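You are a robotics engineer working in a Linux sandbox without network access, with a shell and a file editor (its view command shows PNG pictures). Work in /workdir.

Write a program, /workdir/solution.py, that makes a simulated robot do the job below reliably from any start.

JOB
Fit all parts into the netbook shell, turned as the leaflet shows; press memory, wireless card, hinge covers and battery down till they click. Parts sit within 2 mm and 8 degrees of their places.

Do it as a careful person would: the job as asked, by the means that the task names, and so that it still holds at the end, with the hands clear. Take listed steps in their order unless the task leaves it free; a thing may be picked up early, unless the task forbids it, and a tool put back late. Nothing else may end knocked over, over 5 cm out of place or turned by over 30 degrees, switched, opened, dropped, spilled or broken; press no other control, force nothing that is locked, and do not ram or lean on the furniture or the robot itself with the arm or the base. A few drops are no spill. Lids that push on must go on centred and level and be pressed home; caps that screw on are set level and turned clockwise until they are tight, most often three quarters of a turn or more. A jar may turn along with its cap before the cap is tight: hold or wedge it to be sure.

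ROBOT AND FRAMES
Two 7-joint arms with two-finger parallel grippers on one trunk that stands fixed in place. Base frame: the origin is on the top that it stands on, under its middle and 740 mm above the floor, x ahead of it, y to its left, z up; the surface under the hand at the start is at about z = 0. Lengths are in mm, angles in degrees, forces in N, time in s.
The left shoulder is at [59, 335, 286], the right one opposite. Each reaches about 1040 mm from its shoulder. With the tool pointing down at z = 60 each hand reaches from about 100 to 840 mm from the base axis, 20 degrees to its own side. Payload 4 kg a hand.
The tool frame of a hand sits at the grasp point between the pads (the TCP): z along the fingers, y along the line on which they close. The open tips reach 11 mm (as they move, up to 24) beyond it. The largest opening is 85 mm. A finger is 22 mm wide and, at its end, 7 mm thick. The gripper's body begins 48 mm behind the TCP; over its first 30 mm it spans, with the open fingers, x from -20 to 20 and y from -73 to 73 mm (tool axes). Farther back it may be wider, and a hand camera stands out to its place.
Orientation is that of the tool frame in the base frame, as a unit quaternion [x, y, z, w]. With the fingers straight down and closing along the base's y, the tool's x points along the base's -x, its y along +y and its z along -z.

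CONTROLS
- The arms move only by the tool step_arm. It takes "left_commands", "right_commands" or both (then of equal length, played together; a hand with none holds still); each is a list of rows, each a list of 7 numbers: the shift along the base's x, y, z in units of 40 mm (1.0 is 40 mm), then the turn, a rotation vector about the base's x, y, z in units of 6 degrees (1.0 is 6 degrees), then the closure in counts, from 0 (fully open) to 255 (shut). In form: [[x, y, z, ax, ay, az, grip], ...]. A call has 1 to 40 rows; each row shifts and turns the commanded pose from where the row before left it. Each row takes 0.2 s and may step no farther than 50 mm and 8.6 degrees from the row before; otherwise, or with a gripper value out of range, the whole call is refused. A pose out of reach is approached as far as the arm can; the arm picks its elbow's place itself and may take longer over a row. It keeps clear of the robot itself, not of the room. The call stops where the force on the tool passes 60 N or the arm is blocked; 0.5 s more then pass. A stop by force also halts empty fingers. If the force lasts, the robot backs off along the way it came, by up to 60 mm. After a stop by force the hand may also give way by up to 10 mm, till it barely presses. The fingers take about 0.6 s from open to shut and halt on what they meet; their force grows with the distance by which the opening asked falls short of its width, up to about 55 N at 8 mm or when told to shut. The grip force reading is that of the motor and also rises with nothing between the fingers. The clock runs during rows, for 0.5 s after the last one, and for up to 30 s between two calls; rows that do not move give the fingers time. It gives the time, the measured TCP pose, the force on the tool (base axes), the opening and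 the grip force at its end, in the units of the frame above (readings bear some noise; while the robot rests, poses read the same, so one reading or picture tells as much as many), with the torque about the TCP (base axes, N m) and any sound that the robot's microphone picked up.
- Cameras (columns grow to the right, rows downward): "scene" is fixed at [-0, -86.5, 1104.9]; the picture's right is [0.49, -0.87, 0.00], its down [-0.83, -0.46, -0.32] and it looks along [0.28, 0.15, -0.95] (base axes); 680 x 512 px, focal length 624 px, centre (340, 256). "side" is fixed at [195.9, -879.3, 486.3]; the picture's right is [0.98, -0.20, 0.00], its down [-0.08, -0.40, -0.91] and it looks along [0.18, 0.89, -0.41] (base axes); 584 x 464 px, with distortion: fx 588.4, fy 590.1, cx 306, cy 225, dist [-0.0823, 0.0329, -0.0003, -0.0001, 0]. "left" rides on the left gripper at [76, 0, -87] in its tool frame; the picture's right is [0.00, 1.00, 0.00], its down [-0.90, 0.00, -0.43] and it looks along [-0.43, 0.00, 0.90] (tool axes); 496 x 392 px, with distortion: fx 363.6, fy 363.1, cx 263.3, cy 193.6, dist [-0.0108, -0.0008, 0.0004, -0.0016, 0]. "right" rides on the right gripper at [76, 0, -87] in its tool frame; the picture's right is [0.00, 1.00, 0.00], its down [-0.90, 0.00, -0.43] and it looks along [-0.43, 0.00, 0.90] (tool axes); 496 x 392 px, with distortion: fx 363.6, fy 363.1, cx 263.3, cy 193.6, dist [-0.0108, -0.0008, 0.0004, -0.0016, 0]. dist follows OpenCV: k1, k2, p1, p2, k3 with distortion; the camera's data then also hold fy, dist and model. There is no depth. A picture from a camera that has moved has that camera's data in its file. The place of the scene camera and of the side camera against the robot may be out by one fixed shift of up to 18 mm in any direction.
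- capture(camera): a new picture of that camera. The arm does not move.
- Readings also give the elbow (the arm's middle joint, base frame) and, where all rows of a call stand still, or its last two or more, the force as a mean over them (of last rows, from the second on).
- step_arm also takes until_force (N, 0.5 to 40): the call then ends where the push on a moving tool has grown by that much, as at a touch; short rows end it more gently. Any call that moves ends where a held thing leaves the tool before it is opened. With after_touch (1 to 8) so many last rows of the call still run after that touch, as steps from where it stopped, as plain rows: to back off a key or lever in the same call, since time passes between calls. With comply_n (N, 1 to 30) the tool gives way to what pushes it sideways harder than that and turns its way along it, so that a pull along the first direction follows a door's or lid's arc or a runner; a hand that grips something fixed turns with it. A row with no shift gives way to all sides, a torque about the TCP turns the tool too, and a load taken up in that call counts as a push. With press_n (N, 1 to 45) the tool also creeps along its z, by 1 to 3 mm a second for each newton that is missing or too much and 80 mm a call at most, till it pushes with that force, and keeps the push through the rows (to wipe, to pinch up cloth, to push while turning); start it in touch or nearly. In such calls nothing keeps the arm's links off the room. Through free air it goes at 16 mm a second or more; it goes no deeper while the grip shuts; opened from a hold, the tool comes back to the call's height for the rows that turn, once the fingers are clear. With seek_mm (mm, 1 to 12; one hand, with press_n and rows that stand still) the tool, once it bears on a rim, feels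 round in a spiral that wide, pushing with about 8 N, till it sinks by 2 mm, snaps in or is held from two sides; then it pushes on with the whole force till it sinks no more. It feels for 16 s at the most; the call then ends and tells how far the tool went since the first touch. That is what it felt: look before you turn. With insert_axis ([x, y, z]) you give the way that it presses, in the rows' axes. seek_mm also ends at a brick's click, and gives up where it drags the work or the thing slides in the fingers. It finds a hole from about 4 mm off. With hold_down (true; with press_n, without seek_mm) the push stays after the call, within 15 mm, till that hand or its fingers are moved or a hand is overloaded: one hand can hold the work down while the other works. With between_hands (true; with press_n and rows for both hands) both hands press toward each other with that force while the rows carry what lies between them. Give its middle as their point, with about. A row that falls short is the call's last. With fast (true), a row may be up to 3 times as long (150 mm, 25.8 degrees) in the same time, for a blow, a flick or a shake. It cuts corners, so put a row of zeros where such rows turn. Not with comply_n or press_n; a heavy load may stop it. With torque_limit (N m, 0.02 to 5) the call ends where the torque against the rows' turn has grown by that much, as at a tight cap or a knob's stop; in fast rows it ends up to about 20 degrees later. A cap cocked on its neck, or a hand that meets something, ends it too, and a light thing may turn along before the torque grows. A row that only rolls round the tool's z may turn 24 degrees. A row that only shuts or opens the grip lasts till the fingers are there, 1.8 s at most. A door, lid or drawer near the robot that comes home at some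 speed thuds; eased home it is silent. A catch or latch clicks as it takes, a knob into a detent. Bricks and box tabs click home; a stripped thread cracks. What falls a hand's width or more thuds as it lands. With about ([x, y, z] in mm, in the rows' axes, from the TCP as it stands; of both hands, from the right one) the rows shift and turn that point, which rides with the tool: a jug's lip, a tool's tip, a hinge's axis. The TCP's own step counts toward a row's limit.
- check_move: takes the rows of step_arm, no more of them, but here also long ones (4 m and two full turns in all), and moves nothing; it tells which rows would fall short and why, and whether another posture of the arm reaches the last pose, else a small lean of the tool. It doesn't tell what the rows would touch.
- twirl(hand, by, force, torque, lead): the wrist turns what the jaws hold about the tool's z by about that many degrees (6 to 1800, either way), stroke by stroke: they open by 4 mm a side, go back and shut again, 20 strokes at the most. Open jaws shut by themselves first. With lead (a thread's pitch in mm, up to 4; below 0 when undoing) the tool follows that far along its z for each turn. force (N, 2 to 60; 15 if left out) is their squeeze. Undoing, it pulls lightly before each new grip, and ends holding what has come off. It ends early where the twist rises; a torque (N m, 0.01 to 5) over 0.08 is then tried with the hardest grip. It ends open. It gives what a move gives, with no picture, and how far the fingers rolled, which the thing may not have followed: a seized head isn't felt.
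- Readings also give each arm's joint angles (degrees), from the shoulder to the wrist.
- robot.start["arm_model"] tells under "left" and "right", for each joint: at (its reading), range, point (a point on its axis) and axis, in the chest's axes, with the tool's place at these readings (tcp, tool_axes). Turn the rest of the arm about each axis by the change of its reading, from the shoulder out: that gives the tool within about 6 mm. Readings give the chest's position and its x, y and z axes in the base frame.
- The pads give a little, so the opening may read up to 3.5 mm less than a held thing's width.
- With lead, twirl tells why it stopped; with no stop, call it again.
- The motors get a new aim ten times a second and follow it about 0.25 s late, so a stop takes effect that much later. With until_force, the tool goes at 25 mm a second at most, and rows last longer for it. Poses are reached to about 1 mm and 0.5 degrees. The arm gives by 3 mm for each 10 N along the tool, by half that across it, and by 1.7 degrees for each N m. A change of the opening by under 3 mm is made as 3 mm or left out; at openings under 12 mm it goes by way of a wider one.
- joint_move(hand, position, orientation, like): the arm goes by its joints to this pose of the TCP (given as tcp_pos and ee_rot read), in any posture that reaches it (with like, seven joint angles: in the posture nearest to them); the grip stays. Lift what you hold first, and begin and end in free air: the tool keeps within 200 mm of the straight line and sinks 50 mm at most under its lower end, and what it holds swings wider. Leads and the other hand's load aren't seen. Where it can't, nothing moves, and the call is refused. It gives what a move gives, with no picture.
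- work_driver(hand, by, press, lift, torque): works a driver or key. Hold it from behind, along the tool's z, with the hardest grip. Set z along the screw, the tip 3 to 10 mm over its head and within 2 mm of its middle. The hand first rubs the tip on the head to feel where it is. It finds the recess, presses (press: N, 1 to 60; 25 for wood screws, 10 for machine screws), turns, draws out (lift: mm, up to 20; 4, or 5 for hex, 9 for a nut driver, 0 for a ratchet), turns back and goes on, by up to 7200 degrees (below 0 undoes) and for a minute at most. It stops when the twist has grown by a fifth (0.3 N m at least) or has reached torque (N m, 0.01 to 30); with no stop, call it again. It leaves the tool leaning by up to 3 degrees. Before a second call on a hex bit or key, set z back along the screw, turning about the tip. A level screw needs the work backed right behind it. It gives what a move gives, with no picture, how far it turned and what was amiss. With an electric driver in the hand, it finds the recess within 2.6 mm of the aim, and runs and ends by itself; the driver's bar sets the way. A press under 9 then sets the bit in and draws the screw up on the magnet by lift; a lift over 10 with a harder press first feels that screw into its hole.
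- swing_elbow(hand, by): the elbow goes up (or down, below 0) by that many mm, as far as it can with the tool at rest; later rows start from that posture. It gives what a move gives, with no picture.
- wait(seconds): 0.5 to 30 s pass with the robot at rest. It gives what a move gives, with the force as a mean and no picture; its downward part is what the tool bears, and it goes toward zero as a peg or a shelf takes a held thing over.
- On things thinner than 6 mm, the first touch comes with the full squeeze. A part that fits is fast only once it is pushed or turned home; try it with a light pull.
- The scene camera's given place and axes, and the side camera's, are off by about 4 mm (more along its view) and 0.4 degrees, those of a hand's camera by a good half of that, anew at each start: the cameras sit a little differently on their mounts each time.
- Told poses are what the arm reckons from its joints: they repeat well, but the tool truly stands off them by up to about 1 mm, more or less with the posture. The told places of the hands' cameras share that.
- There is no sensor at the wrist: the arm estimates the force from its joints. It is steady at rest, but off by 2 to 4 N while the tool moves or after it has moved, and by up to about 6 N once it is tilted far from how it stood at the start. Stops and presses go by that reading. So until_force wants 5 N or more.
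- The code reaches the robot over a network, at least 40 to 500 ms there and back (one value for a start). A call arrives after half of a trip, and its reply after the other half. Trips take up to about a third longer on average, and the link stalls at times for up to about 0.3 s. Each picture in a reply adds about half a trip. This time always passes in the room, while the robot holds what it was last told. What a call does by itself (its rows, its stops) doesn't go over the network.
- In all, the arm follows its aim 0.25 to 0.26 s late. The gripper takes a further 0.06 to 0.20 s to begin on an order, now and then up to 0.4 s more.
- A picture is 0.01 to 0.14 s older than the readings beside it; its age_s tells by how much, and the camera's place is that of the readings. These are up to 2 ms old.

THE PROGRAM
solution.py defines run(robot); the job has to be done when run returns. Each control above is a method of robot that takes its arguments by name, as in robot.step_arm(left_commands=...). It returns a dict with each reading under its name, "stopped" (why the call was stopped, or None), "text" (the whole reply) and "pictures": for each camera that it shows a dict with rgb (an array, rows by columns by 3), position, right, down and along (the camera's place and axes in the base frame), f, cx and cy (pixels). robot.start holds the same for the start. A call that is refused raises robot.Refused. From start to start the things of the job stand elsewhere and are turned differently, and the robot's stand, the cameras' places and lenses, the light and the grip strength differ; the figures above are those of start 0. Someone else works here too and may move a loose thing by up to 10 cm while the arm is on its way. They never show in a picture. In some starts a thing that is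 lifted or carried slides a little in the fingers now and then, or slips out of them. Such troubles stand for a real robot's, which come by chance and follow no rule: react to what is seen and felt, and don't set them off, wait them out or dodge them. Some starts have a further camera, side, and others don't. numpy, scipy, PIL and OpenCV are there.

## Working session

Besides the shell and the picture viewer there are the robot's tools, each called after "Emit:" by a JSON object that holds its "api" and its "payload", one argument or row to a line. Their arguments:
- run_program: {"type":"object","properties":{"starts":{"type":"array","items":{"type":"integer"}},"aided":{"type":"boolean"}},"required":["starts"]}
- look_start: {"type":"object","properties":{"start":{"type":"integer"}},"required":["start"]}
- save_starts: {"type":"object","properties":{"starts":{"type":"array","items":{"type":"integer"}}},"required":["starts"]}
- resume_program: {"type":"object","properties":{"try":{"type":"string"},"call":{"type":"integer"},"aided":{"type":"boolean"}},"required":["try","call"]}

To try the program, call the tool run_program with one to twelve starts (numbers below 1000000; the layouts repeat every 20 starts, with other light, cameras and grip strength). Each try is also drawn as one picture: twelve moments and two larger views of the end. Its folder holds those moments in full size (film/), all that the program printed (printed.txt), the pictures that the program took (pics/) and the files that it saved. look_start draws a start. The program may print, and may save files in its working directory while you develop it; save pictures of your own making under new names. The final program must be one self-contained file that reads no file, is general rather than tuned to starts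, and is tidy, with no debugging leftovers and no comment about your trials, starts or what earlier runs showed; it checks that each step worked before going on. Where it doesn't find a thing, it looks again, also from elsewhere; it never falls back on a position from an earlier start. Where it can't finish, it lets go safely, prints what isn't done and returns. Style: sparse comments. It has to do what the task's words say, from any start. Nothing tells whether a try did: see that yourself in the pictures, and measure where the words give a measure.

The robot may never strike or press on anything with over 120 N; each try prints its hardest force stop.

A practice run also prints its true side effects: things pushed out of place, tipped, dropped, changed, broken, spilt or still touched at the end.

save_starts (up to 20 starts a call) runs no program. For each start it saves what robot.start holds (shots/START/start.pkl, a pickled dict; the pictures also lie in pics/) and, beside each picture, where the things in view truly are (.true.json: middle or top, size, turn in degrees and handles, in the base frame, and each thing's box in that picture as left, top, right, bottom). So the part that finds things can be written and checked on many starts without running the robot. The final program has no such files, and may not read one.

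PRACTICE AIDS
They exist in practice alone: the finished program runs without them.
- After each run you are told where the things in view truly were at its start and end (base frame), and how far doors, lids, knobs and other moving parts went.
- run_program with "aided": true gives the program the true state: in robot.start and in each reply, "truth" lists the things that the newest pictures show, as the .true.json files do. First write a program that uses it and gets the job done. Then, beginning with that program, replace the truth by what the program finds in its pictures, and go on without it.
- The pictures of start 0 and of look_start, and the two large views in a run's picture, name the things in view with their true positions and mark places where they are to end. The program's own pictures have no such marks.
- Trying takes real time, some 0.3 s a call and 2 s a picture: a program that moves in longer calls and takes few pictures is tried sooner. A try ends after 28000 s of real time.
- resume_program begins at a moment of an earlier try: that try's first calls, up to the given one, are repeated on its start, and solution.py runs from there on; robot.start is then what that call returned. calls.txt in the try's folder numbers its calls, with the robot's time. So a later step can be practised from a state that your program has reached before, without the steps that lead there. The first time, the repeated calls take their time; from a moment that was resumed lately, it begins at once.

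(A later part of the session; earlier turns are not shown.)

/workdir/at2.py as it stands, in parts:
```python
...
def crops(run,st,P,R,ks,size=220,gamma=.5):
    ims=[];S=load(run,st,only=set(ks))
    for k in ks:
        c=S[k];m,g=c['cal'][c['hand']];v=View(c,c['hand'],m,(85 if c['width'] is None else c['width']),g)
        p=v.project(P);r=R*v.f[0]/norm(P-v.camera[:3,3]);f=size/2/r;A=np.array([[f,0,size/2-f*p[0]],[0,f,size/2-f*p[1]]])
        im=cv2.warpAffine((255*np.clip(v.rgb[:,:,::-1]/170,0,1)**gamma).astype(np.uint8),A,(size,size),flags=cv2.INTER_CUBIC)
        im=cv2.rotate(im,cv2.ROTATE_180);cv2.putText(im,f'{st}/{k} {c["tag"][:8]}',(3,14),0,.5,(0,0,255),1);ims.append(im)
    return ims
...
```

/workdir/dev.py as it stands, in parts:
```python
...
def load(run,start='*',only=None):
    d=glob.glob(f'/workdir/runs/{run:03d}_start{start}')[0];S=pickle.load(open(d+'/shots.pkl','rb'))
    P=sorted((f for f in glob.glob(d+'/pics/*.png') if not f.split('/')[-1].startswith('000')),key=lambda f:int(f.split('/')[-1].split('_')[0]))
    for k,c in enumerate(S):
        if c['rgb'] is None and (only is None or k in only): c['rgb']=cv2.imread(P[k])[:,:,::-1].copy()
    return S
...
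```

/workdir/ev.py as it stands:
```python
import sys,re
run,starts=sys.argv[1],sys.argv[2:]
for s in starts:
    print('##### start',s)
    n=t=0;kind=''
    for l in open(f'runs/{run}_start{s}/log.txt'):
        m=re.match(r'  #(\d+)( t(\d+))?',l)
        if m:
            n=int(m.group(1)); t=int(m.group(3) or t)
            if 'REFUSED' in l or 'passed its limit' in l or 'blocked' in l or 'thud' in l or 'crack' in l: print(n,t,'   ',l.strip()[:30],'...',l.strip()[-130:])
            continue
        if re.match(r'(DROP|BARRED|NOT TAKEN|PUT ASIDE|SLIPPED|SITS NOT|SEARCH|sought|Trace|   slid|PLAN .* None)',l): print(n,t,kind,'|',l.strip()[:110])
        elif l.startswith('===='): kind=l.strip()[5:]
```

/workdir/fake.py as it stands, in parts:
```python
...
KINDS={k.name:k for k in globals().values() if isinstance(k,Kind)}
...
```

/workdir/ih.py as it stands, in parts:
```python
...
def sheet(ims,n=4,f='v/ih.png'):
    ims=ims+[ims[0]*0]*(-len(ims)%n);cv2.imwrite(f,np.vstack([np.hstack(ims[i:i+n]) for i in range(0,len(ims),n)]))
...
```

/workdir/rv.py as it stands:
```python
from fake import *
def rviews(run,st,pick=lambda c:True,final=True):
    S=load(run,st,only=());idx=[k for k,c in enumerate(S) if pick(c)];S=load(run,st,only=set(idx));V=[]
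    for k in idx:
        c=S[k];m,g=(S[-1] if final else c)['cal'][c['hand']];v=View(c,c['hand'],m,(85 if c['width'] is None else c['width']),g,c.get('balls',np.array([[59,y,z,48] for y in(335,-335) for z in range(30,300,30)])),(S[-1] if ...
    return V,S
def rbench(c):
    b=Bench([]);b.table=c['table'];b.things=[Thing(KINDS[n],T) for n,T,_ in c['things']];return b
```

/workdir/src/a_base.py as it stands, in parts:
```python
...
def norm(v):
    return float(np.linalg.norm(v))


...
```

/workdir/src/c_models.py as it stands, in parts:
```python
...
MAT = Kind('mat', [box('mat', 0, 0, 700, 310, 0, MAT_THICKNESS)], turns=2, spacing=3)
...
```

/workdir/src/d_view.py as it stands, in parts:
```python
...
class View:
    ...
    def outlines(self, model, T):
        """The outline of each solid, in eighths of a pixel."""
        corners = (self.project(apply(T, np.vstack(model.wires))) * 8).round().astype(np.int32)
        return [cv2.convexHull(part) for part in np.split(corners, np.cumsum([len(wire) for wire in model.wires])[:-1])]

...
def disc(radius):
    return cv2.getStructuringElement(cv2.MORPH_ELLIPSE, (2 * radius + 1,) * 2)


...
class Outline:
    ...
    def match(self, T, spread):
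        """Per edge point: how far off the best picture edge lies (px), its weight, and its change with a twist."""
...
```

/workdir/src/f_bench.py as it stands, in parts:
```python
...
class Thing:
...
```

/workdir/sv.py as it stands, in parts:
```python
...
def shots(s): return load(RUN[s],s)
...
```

```bash
cd /workdir; ls runs/018_start69; cat runs/018_start69/printed.txt | tail -5; tail -5 runs/018_start69/log.txt | cut -c1-200; tail -3 runs/018_start69/calls.txt | cut -c1-200; for s in 61 62 63 64 65 66 67 69 50; do python3 ev.py 018 $s | grep -v ' slid' | sed -E 's/FILL //; s/\[.*//; s/(\.[0-9])[0-9]+/\1/' | cut -c1-70 | head -32 | tr '\n' ';'; echo; done
```

```text
calls.txt
film
film.png
log.txt
pics
printed.txt
shots.pkl
solution.py
base s0.44 n380 [-0.45  0.28 -0.02  0.01 -0.    0.07]
  #733 t1164 step l 8 g178 [412.9, 79.7, 53.7] F [0.4, -0.4, 0.2] w 33.9 52.9 q [28, 38, -10, 108, 10, 35, 45] {'until_force': 12} 
  #734 pic 167 left hover
in hand s0.50 n130 [ 0.19 -0.01 -0.04 -0.05 -0.43  0.14]
   free s0.52 n125 [-0.86 -0.14 -0.99 -0.03 14.36  0.13]
732 1161.5 s capture
733 1164.5 s step_arm
734 1164.6 s capture
##### start 61;231 348 flash drive | DROP flash drive;233 351 flash drive | SLIPPED;433 632 drive buffer | DROP drive buffer;435 635 drive buffer | SLIPPED;497 724 main board | DROP main board;499 728 main board | SLIPPED;564 828 coin cell | DROP coin cell;566 830 coin cell | SLIPPED;594 866 coin cell | SLIPPED;628 916 wireless card | DROP wireless card;630 920 wireless card | SLIPPED;722 1040 fan | DROP fan;724 1042 fan | SLIPPED;824 1167 hinge | DROP hinge;826 1170 hinge | SLIPPED;976 1375 hinge cover | DROP hinge cover;978 1378 hinge cover | SLIPPED;
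##### start 62;101 226 speaker | DROP speaker;103 230 speaker | SLIPPED;223 421 card reader | DROP card reader;225 425 card reader | SLIPPED;563 1018 coin cell | DROP coin cell;565 1023 coin cell | SLIPPED;622 1107 wireless card | DROP wireless card;624 1112 wireless card | SLIPPED;685 1208 memory module | DROP memory module;687 1212 memory module | SLIPPED;729 1281 memory module | DROP memory module;731 1285 memory module | SLIPPED;
##### start 63;105 196 speaker | DROP speaker;107 200 speaker | SLIPPED;179 300 speaker | DROP speaker;181 305 speaker | SLIPPED;474 684 main board | DROP main board;476 688 main board | SLIPPED;622 872 memory module | DROP memory module;624 876 memory module | SLIPPED;
##### start 64;448 700 main board | DROP main board;450 702 main board | SLIPPED;544 830 wireless card | DROP wireless card;546 833 wireless card | SLIPPED;609 912 memory module | DROP memory module;611 915 memory module | SLIPPED;676 1007 fan | DROP fan;678 1012 fan | SLIPPED;738 1093 heat sink | DROP heat sink;740 1096 heat sink | SLIPPED;806 1200 hinge | DROP hinge;808 1203 hinge | SLIPPED;1009 1496 battery | DROP battery;1011 1502 battery | SLIPPED;
##### start 65;104 199 speaker | DROP speaker;106 202 speaker | SLIPPED;245 399 card reader | DROP card reader;247 402 card reader | SLIPPED;300 484 card reader | sought 2.0 ;312 514 card reader | sought 1.6 ;313 515 card reader | PUT ASIDE;675 1011 wireless card | DROP wireless card;677 1014 wireless card | SLIPPED;740 1099 memory module | DROP memory module;742 1101 memory module | SLIPPED;
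##### start 66;104 187 speaker | DROP speaker;106 190 speaker | SLIPPED;243 361 flash drive | DROP flash drive;245 364 flash drive | SLIPPED;267 393 flash drive | SEARCH flash drive;303 444 flash drive | SEARCH flash drive;466 698 port board | DROP port board;468 700 port board | SLIPPED;520 765 port board | sought 0.0 ;550 803 charging inlet | DROP charging inlet;552 807 charging inlet | SLIPPED;686 1003     #686 t1003 step l 5 g238 ;688 1021 charging inlet | sought 8.5 ;707 1042     #707 t1042 step l 5 g238 ;709 1060 charging inlet | sought 12.7 ;710 1061 charging inlet | PUT ASIDE;793 1166     #793 t1166 step l 5 g226 ;795 1185 charging inlet | sought 12.4 ;815 1206     #815 t1206 step l 8 g226 ;816 1223 charging inlet | sought 12.5 ;817 1224 charging inlet | PUT ASIDE;874 1298     #874 t1298 step l 5 g226 ;894 1319     #894 t1319 step l 5 g226 ;898 1340 charging inlet | sought 14.0 ;917 1359     #917 t1359 step l 5 g226 ;919 1378 charging inlet | sought 14.0 ;920 1379 charging inlet | PUT ASIDE;992 1487 charging inlet | sought 13.4 ;1004 1514 charging inlet | sought 13.3 ;1005 1515 charging inlet | PUT ASIDE;1073 1610 charging inlet | sought 14.5 ;
##### start 67;103 221 speaker | DROP speaker;105 225 speaker | SLIPPED;206 391 card reader | DROP card reader;208 395 card reader | SLIPPED;311 559 port board | DROP port board;313 567 port board | SLIPPED;416 727 drive buffer | DROP drive buffer;418 731 drive buffer | SLIPPED;588 1020 coin cell | DROP coin cell;590 1024 coin cell | SLIPPED;704 1186 memory module | DROP memory module;706 1191 memory module | SLIPPED;738 1243 fan | DROP fan;740 1248 fan | SLIPPED;888 1466 hinge | DROP hinge;890 1470 hinge | SLIPPED;953 1566 hinge cover | DROP hinge cover;955 1569 hinge cover | SLIPPED;985 1618 hinge cover | NOT TAKEN;998 1644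 hinge cover | NOT TAKEN;1035 1708 hinge cover | DROP hinge cover;1037 1711 hinge cover | SLIPPED;1107 1830 hinge cover | DROP hinge cover;1109 1834 hinge cover | SLIPPED;
##### start 69;104 203 speaker | DROP speaker;106 207 speaker | SLIPPED;207 363 card reader | DROP card reader;209 368 card reader | SLIPPED;241 414 flash drive | DROP flash drive;243 418 flash drive | SLIPPED;398 668 charging inlet | sought 0.9 ;430 710 drive buffer | DROP drive buffer;432 715 drive buffer | SLIPPED;543 889 coin cell | DROP coin cell;545 894 coin cell | SLIPPED;623 1001 memory module | DROP memory module;625 1004 memory module | SLIPPED;
##### start 50;145 308 speaker | DROP speaker;147 311 speaker | SLIPPED;244 458 flash drive | DROP flash drive;246 462 flash drive | SLIPPED;287 522 flash drive | SITS NOT flash drive s0.5 n447 ;312 561 port board | DROP port board;314 565 port board | SLIPPED;491 835 main board | DROP main board;493 840 main board | SLIPPED;555 953 coin cell | DROP coin cell;557 958 coin cell | SLIPPED;601 1031 coin cell | NOT TAKEN;618 1061 coin cell | DROP coin cell;620 1064 coin cell | SLIPPED;646 1108 coin cell | NOT TAKEN;704 1200 wireless card | DROP wireless card;706 1205 wireless card | SLIPPED;768 1295 memory module | DROP memory module;770 1299 memory module | SLIPPED;950 1581 hinge | DROP hinge;952 1585 hinge | SLIPPED;1069 1783 hinge cover | DROP hinge cover;1071 1787 hinge cover | SLIPPED;
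```

```bash
cd /workdir && for s in 60 68 71; do python3 ev.py 018 $s | grep -v ' slid' | sed -E 's/FILL //; s/\[.*//; s/(\.[0-9])[0-9]+/\1/' | cut -c1-70 | head -48 | tr '\n' ';'; echo; done; grep -h '^shift' runs/018*/log.txt | grep left | tr '\n' ' '
```

```text
##### start 60;206 394 card reader | DROP card reader;208 398 card reader | SLIPPED;486 834 drive buffer | DROP drive buffer;488 838 drive buffer | SLIPPED;574 977 main board | DROP main board;576 982 main board | SLIPPED;645 1097 coin cell | DROP coin cell;647 1101 coin cell | SLIPPED;685 1173 coin cell | sought 2.7 ;693 1198 coin cell | sought 2.8 ;694 1199 coin cell | PUT ASIDE;819 1391 memory module | DROP memory module;821 1395 memory module | SLIPPED;929 1564 heat sink | DROP heat sink;931 1568 heat sink | SLIPPED;991 1658 hinge | DROP hinge;993 1663 hinge | SLIPPED;1061 1765 hinge | SEARCH hinge;1141 1908 hinge | SEARCH hinge;1281 2134 hinge cover | DROP hinge cover;1283 2138 hinge cover | SLIPPED;1344 2271 hinge cover | DROP hinge cover;1346 2276 hinge cover | SLIPPED;1425 2416 hinge cover | sought 13.6 ;1434 2444 hinge cover | sought 13.3 ;1435 2445 hinge cover | PUT ASIDE;1459 2482 hinge cover | SITS NOT heat sink s0.4 n619 ;1602 2709     #1602 t2709 step l 7 g148 ;1604 2728 battery | sought 5.7 ;1615 2741 battery | PUT ASIDE;1709 2910 battery | sought 7.1 ;1731 2956 battery | sought 13.7 ;1732 2957 battery | PUT ASIDE;1841 3152 battery | sought 9.4 ;1855 3187 battery | sought 7.4 ;1856 3188 battery | PUT ASIDE;1876 3222 battery | SITS NOT wireless card s0.6 n789 ;1882 3233 battery | SITS NOT wireless card s0.4 n416 ;1888 3240 battery | SITS NOT wireless card s0.6 n824 ;1888 3240 battery | SITS NOT hinge cover s0.6 n348 ;1954 3358 battery | sought 14.1 ;1963 3386 battery | sought 15.4 ;1964 3387 battery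 | PUT ASIDE;2033 3512 battery | sought 6.5 ;2051 3552 battery | sought 5.4 ;2052 3554 battery | PUT ASIDE;2131 3692 battery | sought 7.0 ;
##### start 68;144 297 speaker | DROP speaker;146 303 speaker | SLIPPED;183 369 card reader | DROP card reader;185 372 card reader | SLIPPED;208 406 card reader | SLIPPED;353 652 charging inlet | DROP charging inlet;355 655 charging inlet | SLIPPED;423 769 drive buffer | DROP drive buffer;425 773 drive buffer | SLIPPED;490 882 drive buffer | DROP drive buffer;492 886 drive buffer | SLIPPED;640 1145 coin cell | DROP coin cell;642 1149 coin cell | SLIPPED;823 1430 heat sink | DROP heat sink;825 1434 heat sink | SLIPPED;888 1538 hinge | DROP hinge;890 1543 hinge | SLIPPED;952 1638 hinge | SEARCH hinge;1034 1784 hinge | SEARCH hinge;1258 2150 battery | sought 11.6 ;1280 2195 battery | sought 14.7 ;1281 2197 battery | PUT ASIDE;1361 2342 battery | sought 15.1 ;1382 2385 battery | sought 14.8 ;1383 2386 battery | PUT ASIDE;1468 2543 battery | sought 10.4 ;1479 2558 battery | PUT ASIDE;1483 2568     #1483 t2568 step l 1 g113 ;1497 2594 battery | SITS NOT flash drive s0.3 n888 ;1503 2609 battery | SITS NOT charging inlet s0.2 n347 ;1509 2621 battery | SITS NOT drive buffer s0.0 n179 ;1515 2630 battery | SITS NOT drive buffer s0.0 n94 ;1521 2638 battery | SITS NOT drive buffer s0.0 n166 ;1521 2638 battery | SITS NOT fan s0.2 n868 ;1527 2646 battery | SITS NOT fan s0.2 n436 ;1533 2654 battery | SITS NOT fan s0.2 n872 ;1620 2820 battery | sought 8.2 ;1653 2869 battery | PUT ASIDE;1658 2881     #1658 t2881 step r 1 g113 ;1673 2910 battery | SITS NOT wireless card s0.1 n660 ;1679 2918 battery | SITS NOT wireless card s0.2 n395 ;1685 2926 battery | SITS NOT wireless card s0.2 n790 ;1765 3078 battery | sought 8.3 ;1786 3121 battery | sought 8.0 ;1787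 3123 battery | PUT ASIDE;1867 3265 battery | sought 13.6 ;1889 3310 battery | sought 10.6 ;
##### start 71;145 249 speaker | DROP speaker;147 253 speaker | SLIPPED;287 445 flash drive | DROP flash drive;289 450 flash drive | SLIPPED;352 545 port board | SLIPPED;465 687 drive buffer | DROP drive buffer;467 690 drive buffer | SLIPPED;510 751 drive buffer | DROP drive buffer;512 758 drive buffer | SLIPPED;641 943 main board | SLIPPED;709 1045 coin cell | DROP coin cell;711 1048 coin cell | SLIPPED;776 1125 wireless card | DROP wireless card;778 1128 wireless card | SLIPPED;823 1201 wireless card | SEARCH wireless card;938 1336 wireless card | SEARCH wireless card;1117 1598 fan | SLIPPED;1162 1655 fan | DROP fan;1164 1659 fan | SLIPPED;1206 1718 fan | DROP fan;1208 1721 fan | SLIPPED;1240 1764 heat sink | DROP heat sink;1242 1767 heat sink | SLIPPED;1293 1844 heat sink | sought 3.1 ;1303 1871 heat sink | sought 3.0 ;1304 1872 heat sink | PUT ASIDE;1347 1931 heat sink | SLIPPED;1404 2022 heat sink | sought 3.4 ;1407 2025 heat sink | PUT ASIDE;1468 2120 heat sink | sought 3.5 ;1483 2153 heat sink | sought 3.0 ;1484 2154 heat sink | PUT ASIDE;1550 2251 heat sink | sought 3.0 ;1562 2280 heat sink | sought 2.7 ;1563 2282 heat sink | PUT ASIDE;1585 2310 heat sink | SITS NOT port board s0.6 n938 ;1591 2318 heat sink | SITS NOT port board s0.7 n545 ;1597 2324 heat sink | SITS NOT port board s0.6 n1065 ;1644 2398 heat sink | sought 2.9 ;1652 2423 heat sink | sought 3.0 ;1653 2424 heat sink | PUT ASIDE;1676 2454 heat sink | SITS NOT coin cell s0.8 n192 ;1722 2529 heat sink | sought 3.1 ;1739 2564 heat sink | sought 3.2 ;1740 2566 heat sink | PUT ASIDE;1805 2665 heat sink | sought 3.4 ;1816 2693 heat sink | sought 3.1 ;
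shift left [-0.05 -1.02 -2.03] shift left [-0.05  0.45  0.05] shift left [-1.02 -0.09 -0.29] shift left [-0.77  0.31 -0.22] shift left [ 0.23 -0.39 -0.28] shift left [-0.1   0.25  0.11] shift left [-0.17 -0.77 -0.31] shift left [-0.62 -0.29 -0.17] shift left [ 0.16 -0.92 -0.29] shift left [-0.25 -0.42 -0.73] shift left [ 0.42 -0.56 -0.25] shift left [ 0.49  0.51 -0.11] 
```

```bash
cd /workdir && ls -la --time-style=full-iso runs/018_start69 | cut -c24-110; ls -la --time-style=full-iso runs/018_start69/pics | tail -3 | cut -c24-110; for s in 60 61 63 68; do ls -la --time-style=full-iso runs/018_start$s/log.txt | cut -c24-120; done; free -m; cat /sys/fs/cgroup/memory.max /sys/fs/cgroup/memory.events /sys/fs/cgroup/memory.peak 2>/dev/null; df -h /workdir | tail -1; du -sh runs; dmesg 2>/dev/null | tail -3
```

```text
nt    4096 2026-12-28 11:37:00.497484820 +0000 .
nt    4096 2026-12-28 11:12:54.681423838 +0000 ..
nt   15586 1970-01-01 00:00:00.000000000 +0000 calls.txt
nt    4096 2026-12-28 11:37:00.069484802 +0000 film
nt 1547272 1970-01-01 00:00:00.000000000 +0000 film.png
nt   80409 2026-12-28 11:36:29.337483505 +0000 log.txt
nt   12288 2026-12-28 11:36:28.957694750 +0000 pics
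nt       0 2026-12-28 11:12:29.021422755 +0000 printed.txt
nt  215061 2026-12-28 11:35:48.465481782 +0000 shots.pkl
nt  129260 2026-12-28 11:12:28.626790915 +0000 solution.py
t 287275 1970-01-01 00:00:00.000000000 +0000 786_left.png
t    271 1970-01-01 00:00:00.000000000 +0000 789_left.json
t 285116 1970-01-01 00:00:00.000000000 +0000 789_left.png
t 451167 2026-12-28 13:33:29.071530143 +0000 runs/018_start60/log.txt
t 131138 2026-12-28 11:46:56.132147259 +0000 runs/018_start61/log.txt
t 118271 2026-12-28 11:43:21.631489367 +0000 runs/018_start63/log.txt
t 524667 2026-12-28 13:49:53.096053371 +0000 runs/018_start68/log.txt
               total        used        free      shared  buff/cache   available
Mem:            3984         319        3716          13         145        3665
Swap:              0           0           0
/dev/vda        252G  7.5G   74G  10% /
5.7G	runs
```

```bash
cd /workdir && cat at2.py; python3 - <<'E'
import pickle,re
for st,a,b in ((60,985,1075),(68,885,960),(71,770,830),(66,240,305)):
    S=pickle.load(open(f'/workdir/runs/018_start{st}/shots.pkl','rb'))
    print(st,[(k,c['tag'][:7],c['hand'][0]) for k,c in enumerate(S) if a<c['n']<b])
E
for p in "60 993 1062" "68 890 953" "71 778 824" "66 245 268"; do set -- $p; echo "== $1"; awk -v a="#$2 " -v b="#$3 " 'index($0,a){f=1} index($0,b){f=0} f' runs/018_start$1/log.txt | grep -E -v '^  #|^(touch|shell|in hand|   free|base|off)' | cut -c1-130 | head -12;  grep "#$2 " runs/018_start$1/log.txt | cut -c1-70; done
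```

```text
# at2.py run start x y z radius pics : brightened crops
from ih import *
def crops(run,st,P,R,ks,size=220,gamma=.5):
    ims=[];S=load(run,st,only=set(ks))
    for k in ks:
        c=S[k];m,g=c['cal'][c['hand']];v=View(c,c['hand'],m,(85 if c['width'] is None else c['width']),g)
        p=v.project(P);r=R*v.f[0]/norm(P-v.camera[:3,3]);f=size/2/r;A=np.array([[f,0,size/2-f*p[0]],[0,f,size/2-f*p[1]]])
        im=cv2.warpAffine((255*np.clip(v.rgb[:,:,::-1]/170,0,1)**gamma).astype(np.uint8),A,(size,size),flags=cv2.INTER_CUBIC)
        im=cv2.rotate(im,cv2.ROTATE_180);cv2.putText(im,f'{st}/{k} {c["tag"][:8]}',(3,14),0,.5,(0,0,255),1);ims.append(im)
    return ims
if __name__=='__main__':
    a=sys.argv;sheet(crops(int(a[1]),int(a[2]),np.array(a[3:6],float),float(a[6]),[int(k) for k in a[7:]]),5)
60 [(217, 'inspect', 'l'), (218, 'inspect', 'l'), (219, 'inspect', 'l'), (220, 'near', 'l'), (221, 'near', 'l'), (222, 'near', 'l'), (223, 'inspect', 'l'), (224, 'inspect', 'l'), (225, 'inspect', 'l'), (226, 'pregras', 'l'), (227, 'carry', 'l'), (228, 'hover', 'l'), (229, 'hover', 'l'), (230, 'hover', 'l'), (231, 'hover', 'l'), (232, 'hover', 'l'), (233, 'hover', 'l'), (234, 'check h', 'l'), (235, 'check h', 'l'), (236, 'survey', 'l'), (237, 'survey', 'l'), (238, 'survey', 'l'), (239, 'survey', 'l')]
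68 [(200, 'inspect', 'l'), (201, 'inspect', 'l'), (202, 'inspect', 'l'), (203, 'near', 'l'), (204, 'near', 'l'), (205, 'near', 'l'), (206, 'inspect', 'l'), (207, 'inspect', 'l'), (208, 'inspect', 'l'), (209, 'pregras', 'l'), (210, 'carry', 'l'), (211, 'hover', 'l'), (212, 'hover', 'l'), (213, 'check h', 'l'), (214, 'check h', 'l'), (215, 'survey', 'l'), (216, 'survey', 'l')]
71 [(169, 'inspect', 'r'), (170, 'inspect', 'r'), (171, 'inspect', 'r'), (172, 'near', 'r'), (173, 'near', 'r'), (174, 'near', 'r'), (175, 'inspect', 'r'), (176, 'inspect', 'r'), (177, 'inspect', 'r'), (178, 'near', 'r'), (179, 'near', 'r'), (180, 'near', 'l'), (181, 'survey', 'l'), (182, 'survey', 'l')]
66 [(59, 'inspect', 'r'), (60, 'inspect', 'r'), (61, 'inspect', 'r'), (62, 'near', 'r'), (63, 'near', 'r'), (64, 'near', 'r'), (65, 'inspect', 'r'), (66, 'inspect', 'r'), (67, 'inspect', 'r'), (68, 'near', 'r'), (69, 'near', 'r'), (70, 'near', 'r'), (71, 'inspect', 'r'), (72, 'inspect', 'r'), (73, 'inspect', 'r'), (74, 'near', 'r'), (75, 'near', 'r'), (76, 'near', 'r')]
== 60
SLIPPED
study hinge 3 ('hinge', array([412.73, -87.49,  22.99]), 12, 'c0.07 e0.49 q0.45')
  not hinge [525.19  16.25  11.44] c0.75 e0.33 s0.35 q0.47 3
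  not hinge [524.43  11.49  12.62] c0.76 e0.34 s0.36 q0.47 3
  not hinge [525.46  75.79  19.98] c0.83 e0.32 s0.60 q0.06 2
  not hinge [ 536.61 -208.22   26.44] c0.85 e0.25 s0.57 q0.04 3
  not hinge [532.84 -53.7   39.31] c0.88 e0.26 s0.77 q-0.22 3
  not hinge [534.71 -71.32  22.06] c0.88 e0.21 s0.82 q-0.37 3
study hinge 3 ('hinge', array([ 273.73, -279.18,   17.59]), 0, 'c0.89 e0.62 q1.51')
PLAN hinge ('left', 64, np.float64(1.8), 10, 4.0, 0.0, 'seat', array([ 0. ,  0. , 32.5]), 0, 0)
at grasp [-0.07 -0.48 -0.29  0.15 -0.12  0.04]
   slid s0.51 n115 [ 2.02  0.01 -0.28 -0.   -5.9   0.07]
  #993 t1663 step l 1 g250 [414.4, -70.6, 78.1] F [1.5, -0.5, 2.2] w 1
== 68
SLIPPED
study hinge 3 ('hinge', array([404.53,  48.68,  21.42]), 18, 'c0.23 e0.35 q0.49')
  not hinge [522.44 183.57  12.43] c0.66 e0.33 s0.37 q0.35 3
  not hinge [407.8  217.61  16.6 ] c0.12 e0.20 s0.06 q0.18 3
  not hinge [529.66  66.91  10.94] c0.76 e0.28 s0.61 q0.08 3
  not hinge [529.63 -34.6   11.49] c0.69 e0.22 s0.63 q-0.04 3
  not hinge [530.98  85.31  12.87] c0.78 e0.22 s0.69 q-0.12 3
  not hinge [525.87  97.55  21.42] c0.77 e0.25 s0.65 q-0.19 3
study hinge 3 ('hinge', array([ 332.63, -199.59,   17.88]), 0, 'c0.89 e0.60 q1.48')
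PLAN hinge ('left', 0, np.float64(1.3), 14, 4.0, 0.0, 'seat', array([ 0.  ,  0.  , 31.48]), 0, 0)
at grasp [ 0.22 -0.08  0.23 -0.03  0.05 -0.02]
down -0.5264089078011409 [-0.38  0.28 -0.53] [ 1.2 -1.5  3.6]
  #890 t1543 step l 1 g250 [405.4, 58.8, 76.3] F [-0.1, -2.1, 1.1] w 1
== 71
SLIPPED
study wireless card 3 ('wireless card', array([405.26,  32.41,  25.58]), 17, 'c0.37 e0.43 q0.73')
  seen wireless card [482.88 166.46   6.34] c0.44 e0.33 s0.03 q0.68 3
  not wireless card [461.92 164.29  10.79] c0.18 e0.33 s0.02 q0.44 3
  not wireless card [465.24 165.98   7.3 ] c0.14 e0.33 s0.02 q0.40 3
study wireless card 3 ('wireless card', array([484.19, 165.04,   7.85]), 48, 'c-0.13 e0.08 q-0.16')
  not wireless card [460.72 246.85   9.1 ] c0.34 e0.27 s0.04 q0.52 3
  not wireless card [480.75 246.52  14.3 ] c0.26 e0.25 s0.02 q0.44 3
  not wireless card [307.45 150.09  11.52] c0.20 e0.27 s0.01 q0.42 2
SEARCH wireless card
  #778 t1128 step r 1 g199 [392.5, 23.2, 70.5] F [2.0, -1.4, -0.1] w 1
== 66
SLIPPED
study flash drive 3 ('flash drive', array([ 400.77, -192.83,   23.56]), 10, 'c0.25 e0.54 q0.37')
  not flash drive [ 400.96 -192.7    23.52] c0.22 e0.60 s0.09 q0.50 3
  not flash drive [ 403.51 -193.86   20.33] c0.21 e0.36 s0.07 q0.43 3
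  not flash drive [ 591.11 -160.93   15.2 ] c0.58 e0.26 s0.35 q0.27 3
  not flash drive [ 590.1  -182.54   16.78] c0.66 e0.27 s0.41 q0.24 2
  not flash drive [ 590.62 -200.1    14.57] c0.60 e0.26 s0.39 q0.22 2
  not flash drive [ 292.85 -261.08   25.48] c0.15 e0.27 s0.15 q0.16 3
SEARCH flash drive
  #245 t364 step r 1 g118 [407.7, -192.8, 69.2] F [1.6, -1.1, 0.5] w 4
```

```bash
cd /workdir && cat > c10.py <<'E'
from at2 import *
ims=crops(18,60,np.array([412,-70,18.]),55,[217,218,219,220,222],gamma=1)+crops(18,68,np.array([405,55,18.]),55,[200,201,202,203,204],gamma=1)+crops(18,71,np.array([405,32,22.]),55,[169,170,171,172,173],gamma=1)+crops(18,66,np.array([401,-193,22.]),65,[59,60,61,62,63],gamma=1)
sheet(ims,5)
E
sed -i 's/v.rgb\[:,:,::-1\]\/170/v.rgb[:,:,::-1]\/(170 if gamma<1 else 255)/' at2.py; python3 c10.py
```

```text
(no output)
```

View /workdir/v/ih.png

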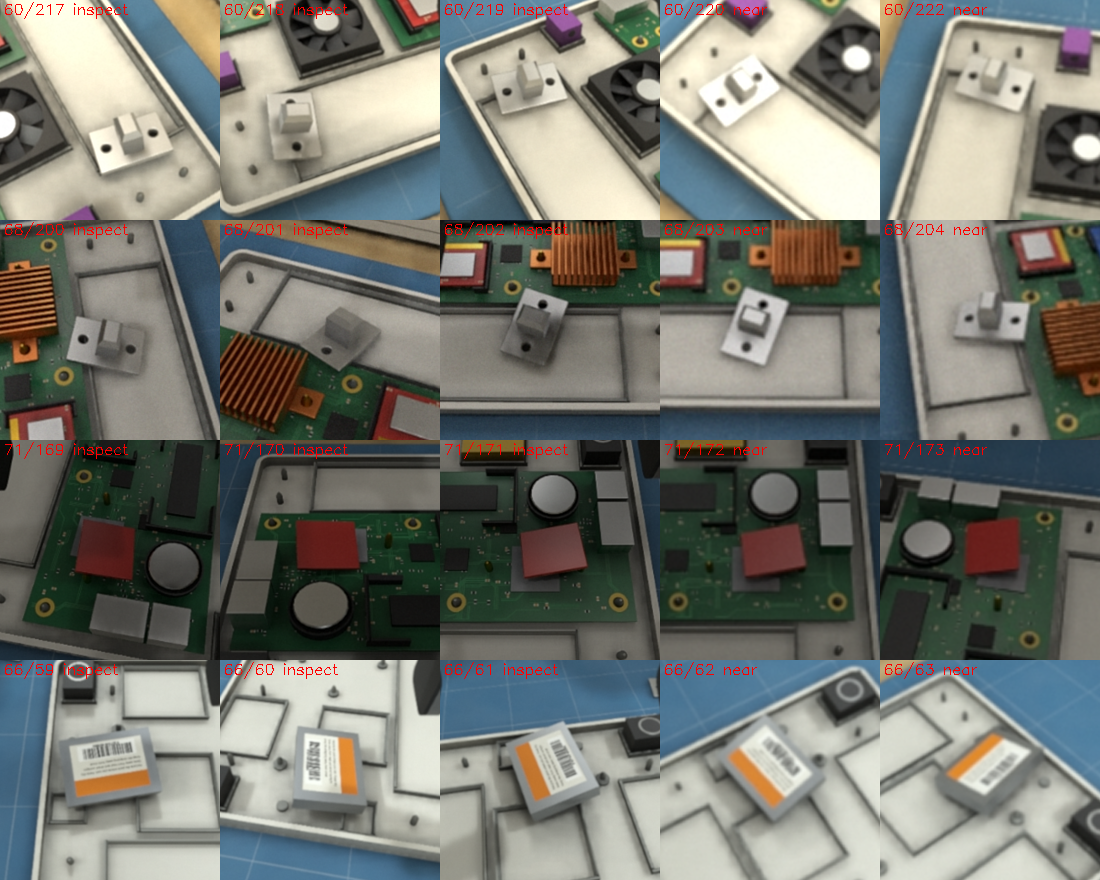

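```bash
cd /workdir && cat > c11.py <<'E'
from rv import *
def things_at(S,k,drop=()):
    out=[]
    for n,T,s in S[k]['things']:
        t=Thing(KINDS[n],T);t.seat=s or None
        if not (n in drop and not s and norm((T-S[k]['things'][0][1])[:2,3])<170): out.append(t)
    return out
def edgy(v,things):
    shell=things[0]
    floor=np.zeros(v.code.shape,np.uint8);cv2.fillConvexPoly(floor,v.outlines(shell.kind.model,shell.pose)[0],1,shift=3)
    for t in things:
        if t.kind is not MAT:
            for o in v.outlines(t.kind.model,t.pose)[t is shell:]: cv2.fillConvexPoly(floor,o,0,shift=3)
    per=v.f[0]/norm(shell.middle-v.camera[:3,3])
    floor=cv2.erode(floor&v.open,disc(round(2+1.2*per)))
    L=np.log(cv2.GaussianBlur(v.image.mean(-1),(0,0),0.8)+10)
    g=np.hypot(*np.gradient(L))
    d=np.abs(L-cv2.GaussianBlur(L,(0,0),2.0))
    return floor,g,d
if __name__=='__main__':
  rows=[]
  for st,ks,P in((60,(217,218,220),(412,-85,18)),(68,(200,201,202),(405,50,18)),(66,(59,61,62),(401,-193,22))):
    V,S=rviews(18,st,lambda c:False);V,S=rviews(18,st,lambda c:c['n'] in [S[k]['n'] for k in ks]);ims=[]
    for v in V:
        floor,g,d=edgy(v,things_at(S,v.k,('hinge','flash drive')))
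        im=np.dstack([np.clip(g/.08,0,1)*floor]*3);im[...,0]=np.maximum(im[...,0],.4*(1-floor));ims.append((im*255).astype(np.uint8)[::-1,::-1])
    rows.append(np.hstack(ims))
  cv2.imwrite('v/a.png',np.vstack(rows))
E
python3 c11.py
```

```text
(no output)
```

View /workdir/v/a.png

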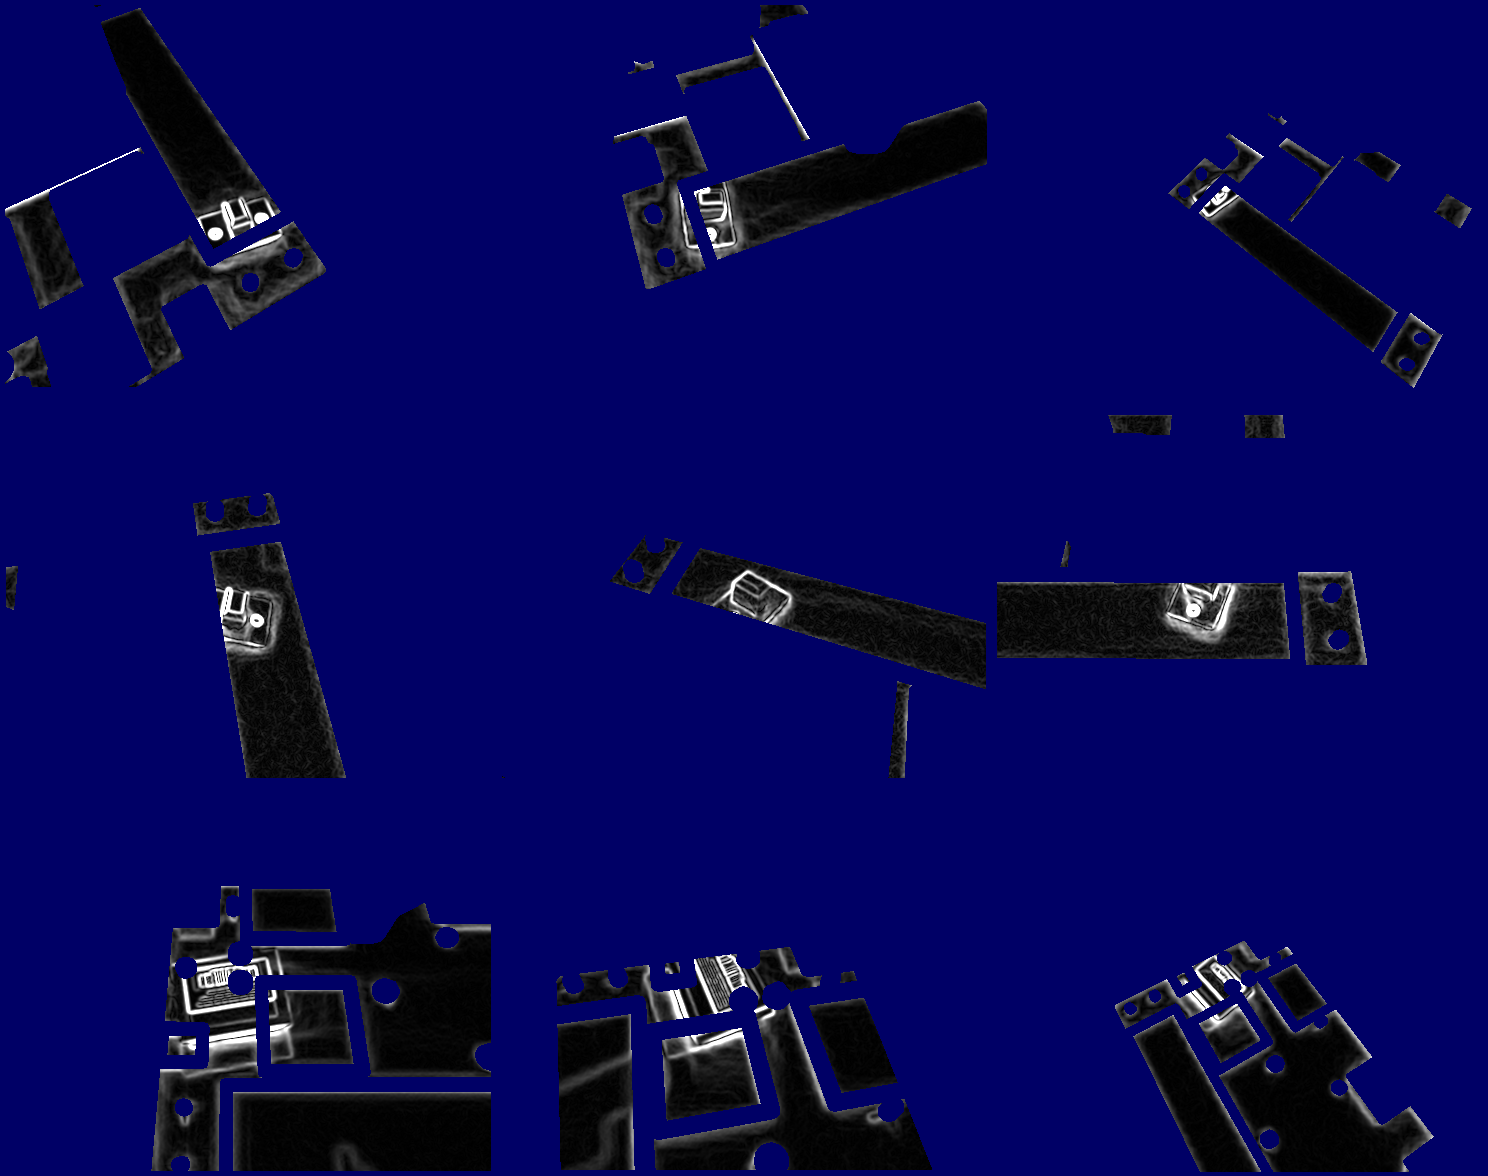

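```bash
cd /workdir && cat > land.py <<'E'
import re,glob,sys,collections
R=collections.defaultdict(list)
for f in sorted(glob.glob(f'runs/{sys.argv[1]}_start*/log.txt')):
    st=f.split('/')[1][1:].replace('_start','/');kind=None;pend=None
    for l in open(f):
        if l.startswith('PLAN'):
            kind=re.match(r'PLAN (.*?) (\(|None)',l).group(1)
            if pend and kind==pend[0]: R[kind].append(st+':'+'>'.join(pend[1])+('' if "'seat'" in l else ' D' if 'None' not in l else ' N'));pend=None
        if l.startswith('SLIPPED'):
            if pend: R[pend[0]].append(st+':'+'>'.join(pend[1])+'?')
            pend=(kind,[])
        m=re.match(r"study (.*?) \d.*\), (\d+), 'c(\S+) e(\S+) q(\S+)'",l)
        if m and pend and m.group(1)==pend[0] and len(pend[1])<3: pend[1].append('%s,q%.1f'%(m.group(2),float(m.group(5))))
for k,v in R.items(): print(k,len(v),' | '.join(v))
E
python3 land.py '01[45678]'
```

```text
speaker 12 14/0:0,q1.4 | 17/44:4,q-0.9>0,q1.6 | 18/50:0,q1.3 | 18/62:0,q1.5 | 18/63:0,q1.4 | 18/63:0,q1.4 | 18/65:90,q1.3 D | 18/66:13,q0.8 | 18/67:0,q1.6 | 18/68:0,q1.1? | 18/69:0,q0.9 | 18/71:90,q1.0 D
hinge 13 14/0:0,q1.4 | 14/2:6,q-0.9>0,q1.4 | 14/2:1,q0.5? | 17/45:0,q1.5 | 18/50:0,q1.5 | 18/60:12,q0.5>0,q1.5 | 18/61:0,q1.6 | 18/64:0,q1.4 | 18/66:0,q1.5 | 18/67:0,q1.4 | 18/68:18,q0.5>0,q1.5 | 18/71:0,q1.6 | 18/71:0,q1.4
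hinge cover 11 14/0:0,q0.7>90,q1.2 D | 14/2:0,q-1.0>90,q1.2 D | 16/13:5,q-0.6>90,q1.5 D | 16/32:7,q-0.9>0,q1.2 | 18/50:90,q1.2 D | 18/60:1,q-1.0>90,q1.1 D | 18/60:49,q0.9 D | 18/61:0,q1.4 | 18/67:180,q0.8 | 18/67:0,q1.2 | 18/67:3,q-1.0>0,q1.0 D
drive buffer 10 14/2:5,q-0.8>0,q1.7 | 15/13:90,q1.4 D | 18/60:8,q-0.9>0,q1.5 | 18/61:2,q1.4 | 18/67:90,q1.4 D | 18/68:0,q1.2 | 18/68:90,q1.4 D | 18/69:0,q1.5>1,q1.4 | 18/71:2,q-0.6>90,q1.3 D | 18/71:90,q1.3 D
card reader 9 15/14:7,q-0.9>0,q1.6 | 17/44:180,q1.4 D | 18/60:12,q1.3 D | 18/62:0,q1.6? | 18/65:0,q1.1 | 18/67:0,q1.6 | 18/68:5,q1.2 | 18/68:8,q1.5 | 18/69:0,q1.6?
flash drive 8 15/14:2,q0.7 | 16/23:0,q1.6 | 18/50:0,q1.4 | 18/61:5,q-0.2>7,q0.7 | 18/66:10,q0.4>10,q0.4? | 18/66:0,q0.7 | 18/69:27,q0.1>14,q0.8 | 18/71:11,q0.7
port board 5 16/38:0,q0.1>6,q1.1 | 18/50:0,q1.3 | 18/66:0,q1.0 | 18/67:20,q1.2 | 18/71:37,q0.3>6,q0.8
main board 7 17/43:9,q-0.7>0,q1.1 | 18/50:0,q1.0 | 18/60:2,q0.9 | 18/61:9,q1.2 | 18/63:2,q1.1 | 18/64:0,q1.0 | 18/71:8,q1.1
heat sink 7 17/46:0,q1.4 | 18/60:24,q0.9 | 18/64:0,q1.0 | 18/68:0,q1.3 | 18/71:0,q1.1 | 18/71:13,q0.0>12,q1.1 | 18/71:47,q0.9
coin cell 10 18/50:40,q0.1>30,q0.8 | 18/50:34,q0.9 | 18/60:0,q1.8 | 18/61:0,q1.6 | 18/61:0,q1.1? | 18/62:0,q1.8 | 18/67:0,q1.8 | 18/68:0,q1.7 | 18/69:0,q1.0? | 18/71:0,q1.7
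wireless card 7 18/50:16,q1.2 | 18/61:7,q1.4 | 18/62:0,q1.4 | 18/64:0,q1.4 | 18/65:0,q1.5 | 18/66:0,q1.3 | 18/71:17,q0.7>48,q-0.2?
memory module 9 18/50:21,q1.2 | 18/60:0,q1.0 | 18/62:0,q0.3>25,q1.3 | 18/62:3,q1.3 | 18/63:0,q1.3 | 18/64:0,q1.4 | 18/65:0,q1.4 | 18/67:0,q1.3? | 18/69:0,q1.4
fan 6 18/61:0,q1.4 | 18/64:3,q0.8 | 18/67:0,q1.4 | 18/71:2,q-0.8>17,q1.3 | 18/71:0,q0.1>0,q0.8 | 18/71:0,q1.2?
battery 3 18/64:4,q1.0 | 18/68:6,q1.0 | 18/71:0,q1.5
charging inlet 2 18/66:0,q1.0 D | 18/68:0,q1.4
```

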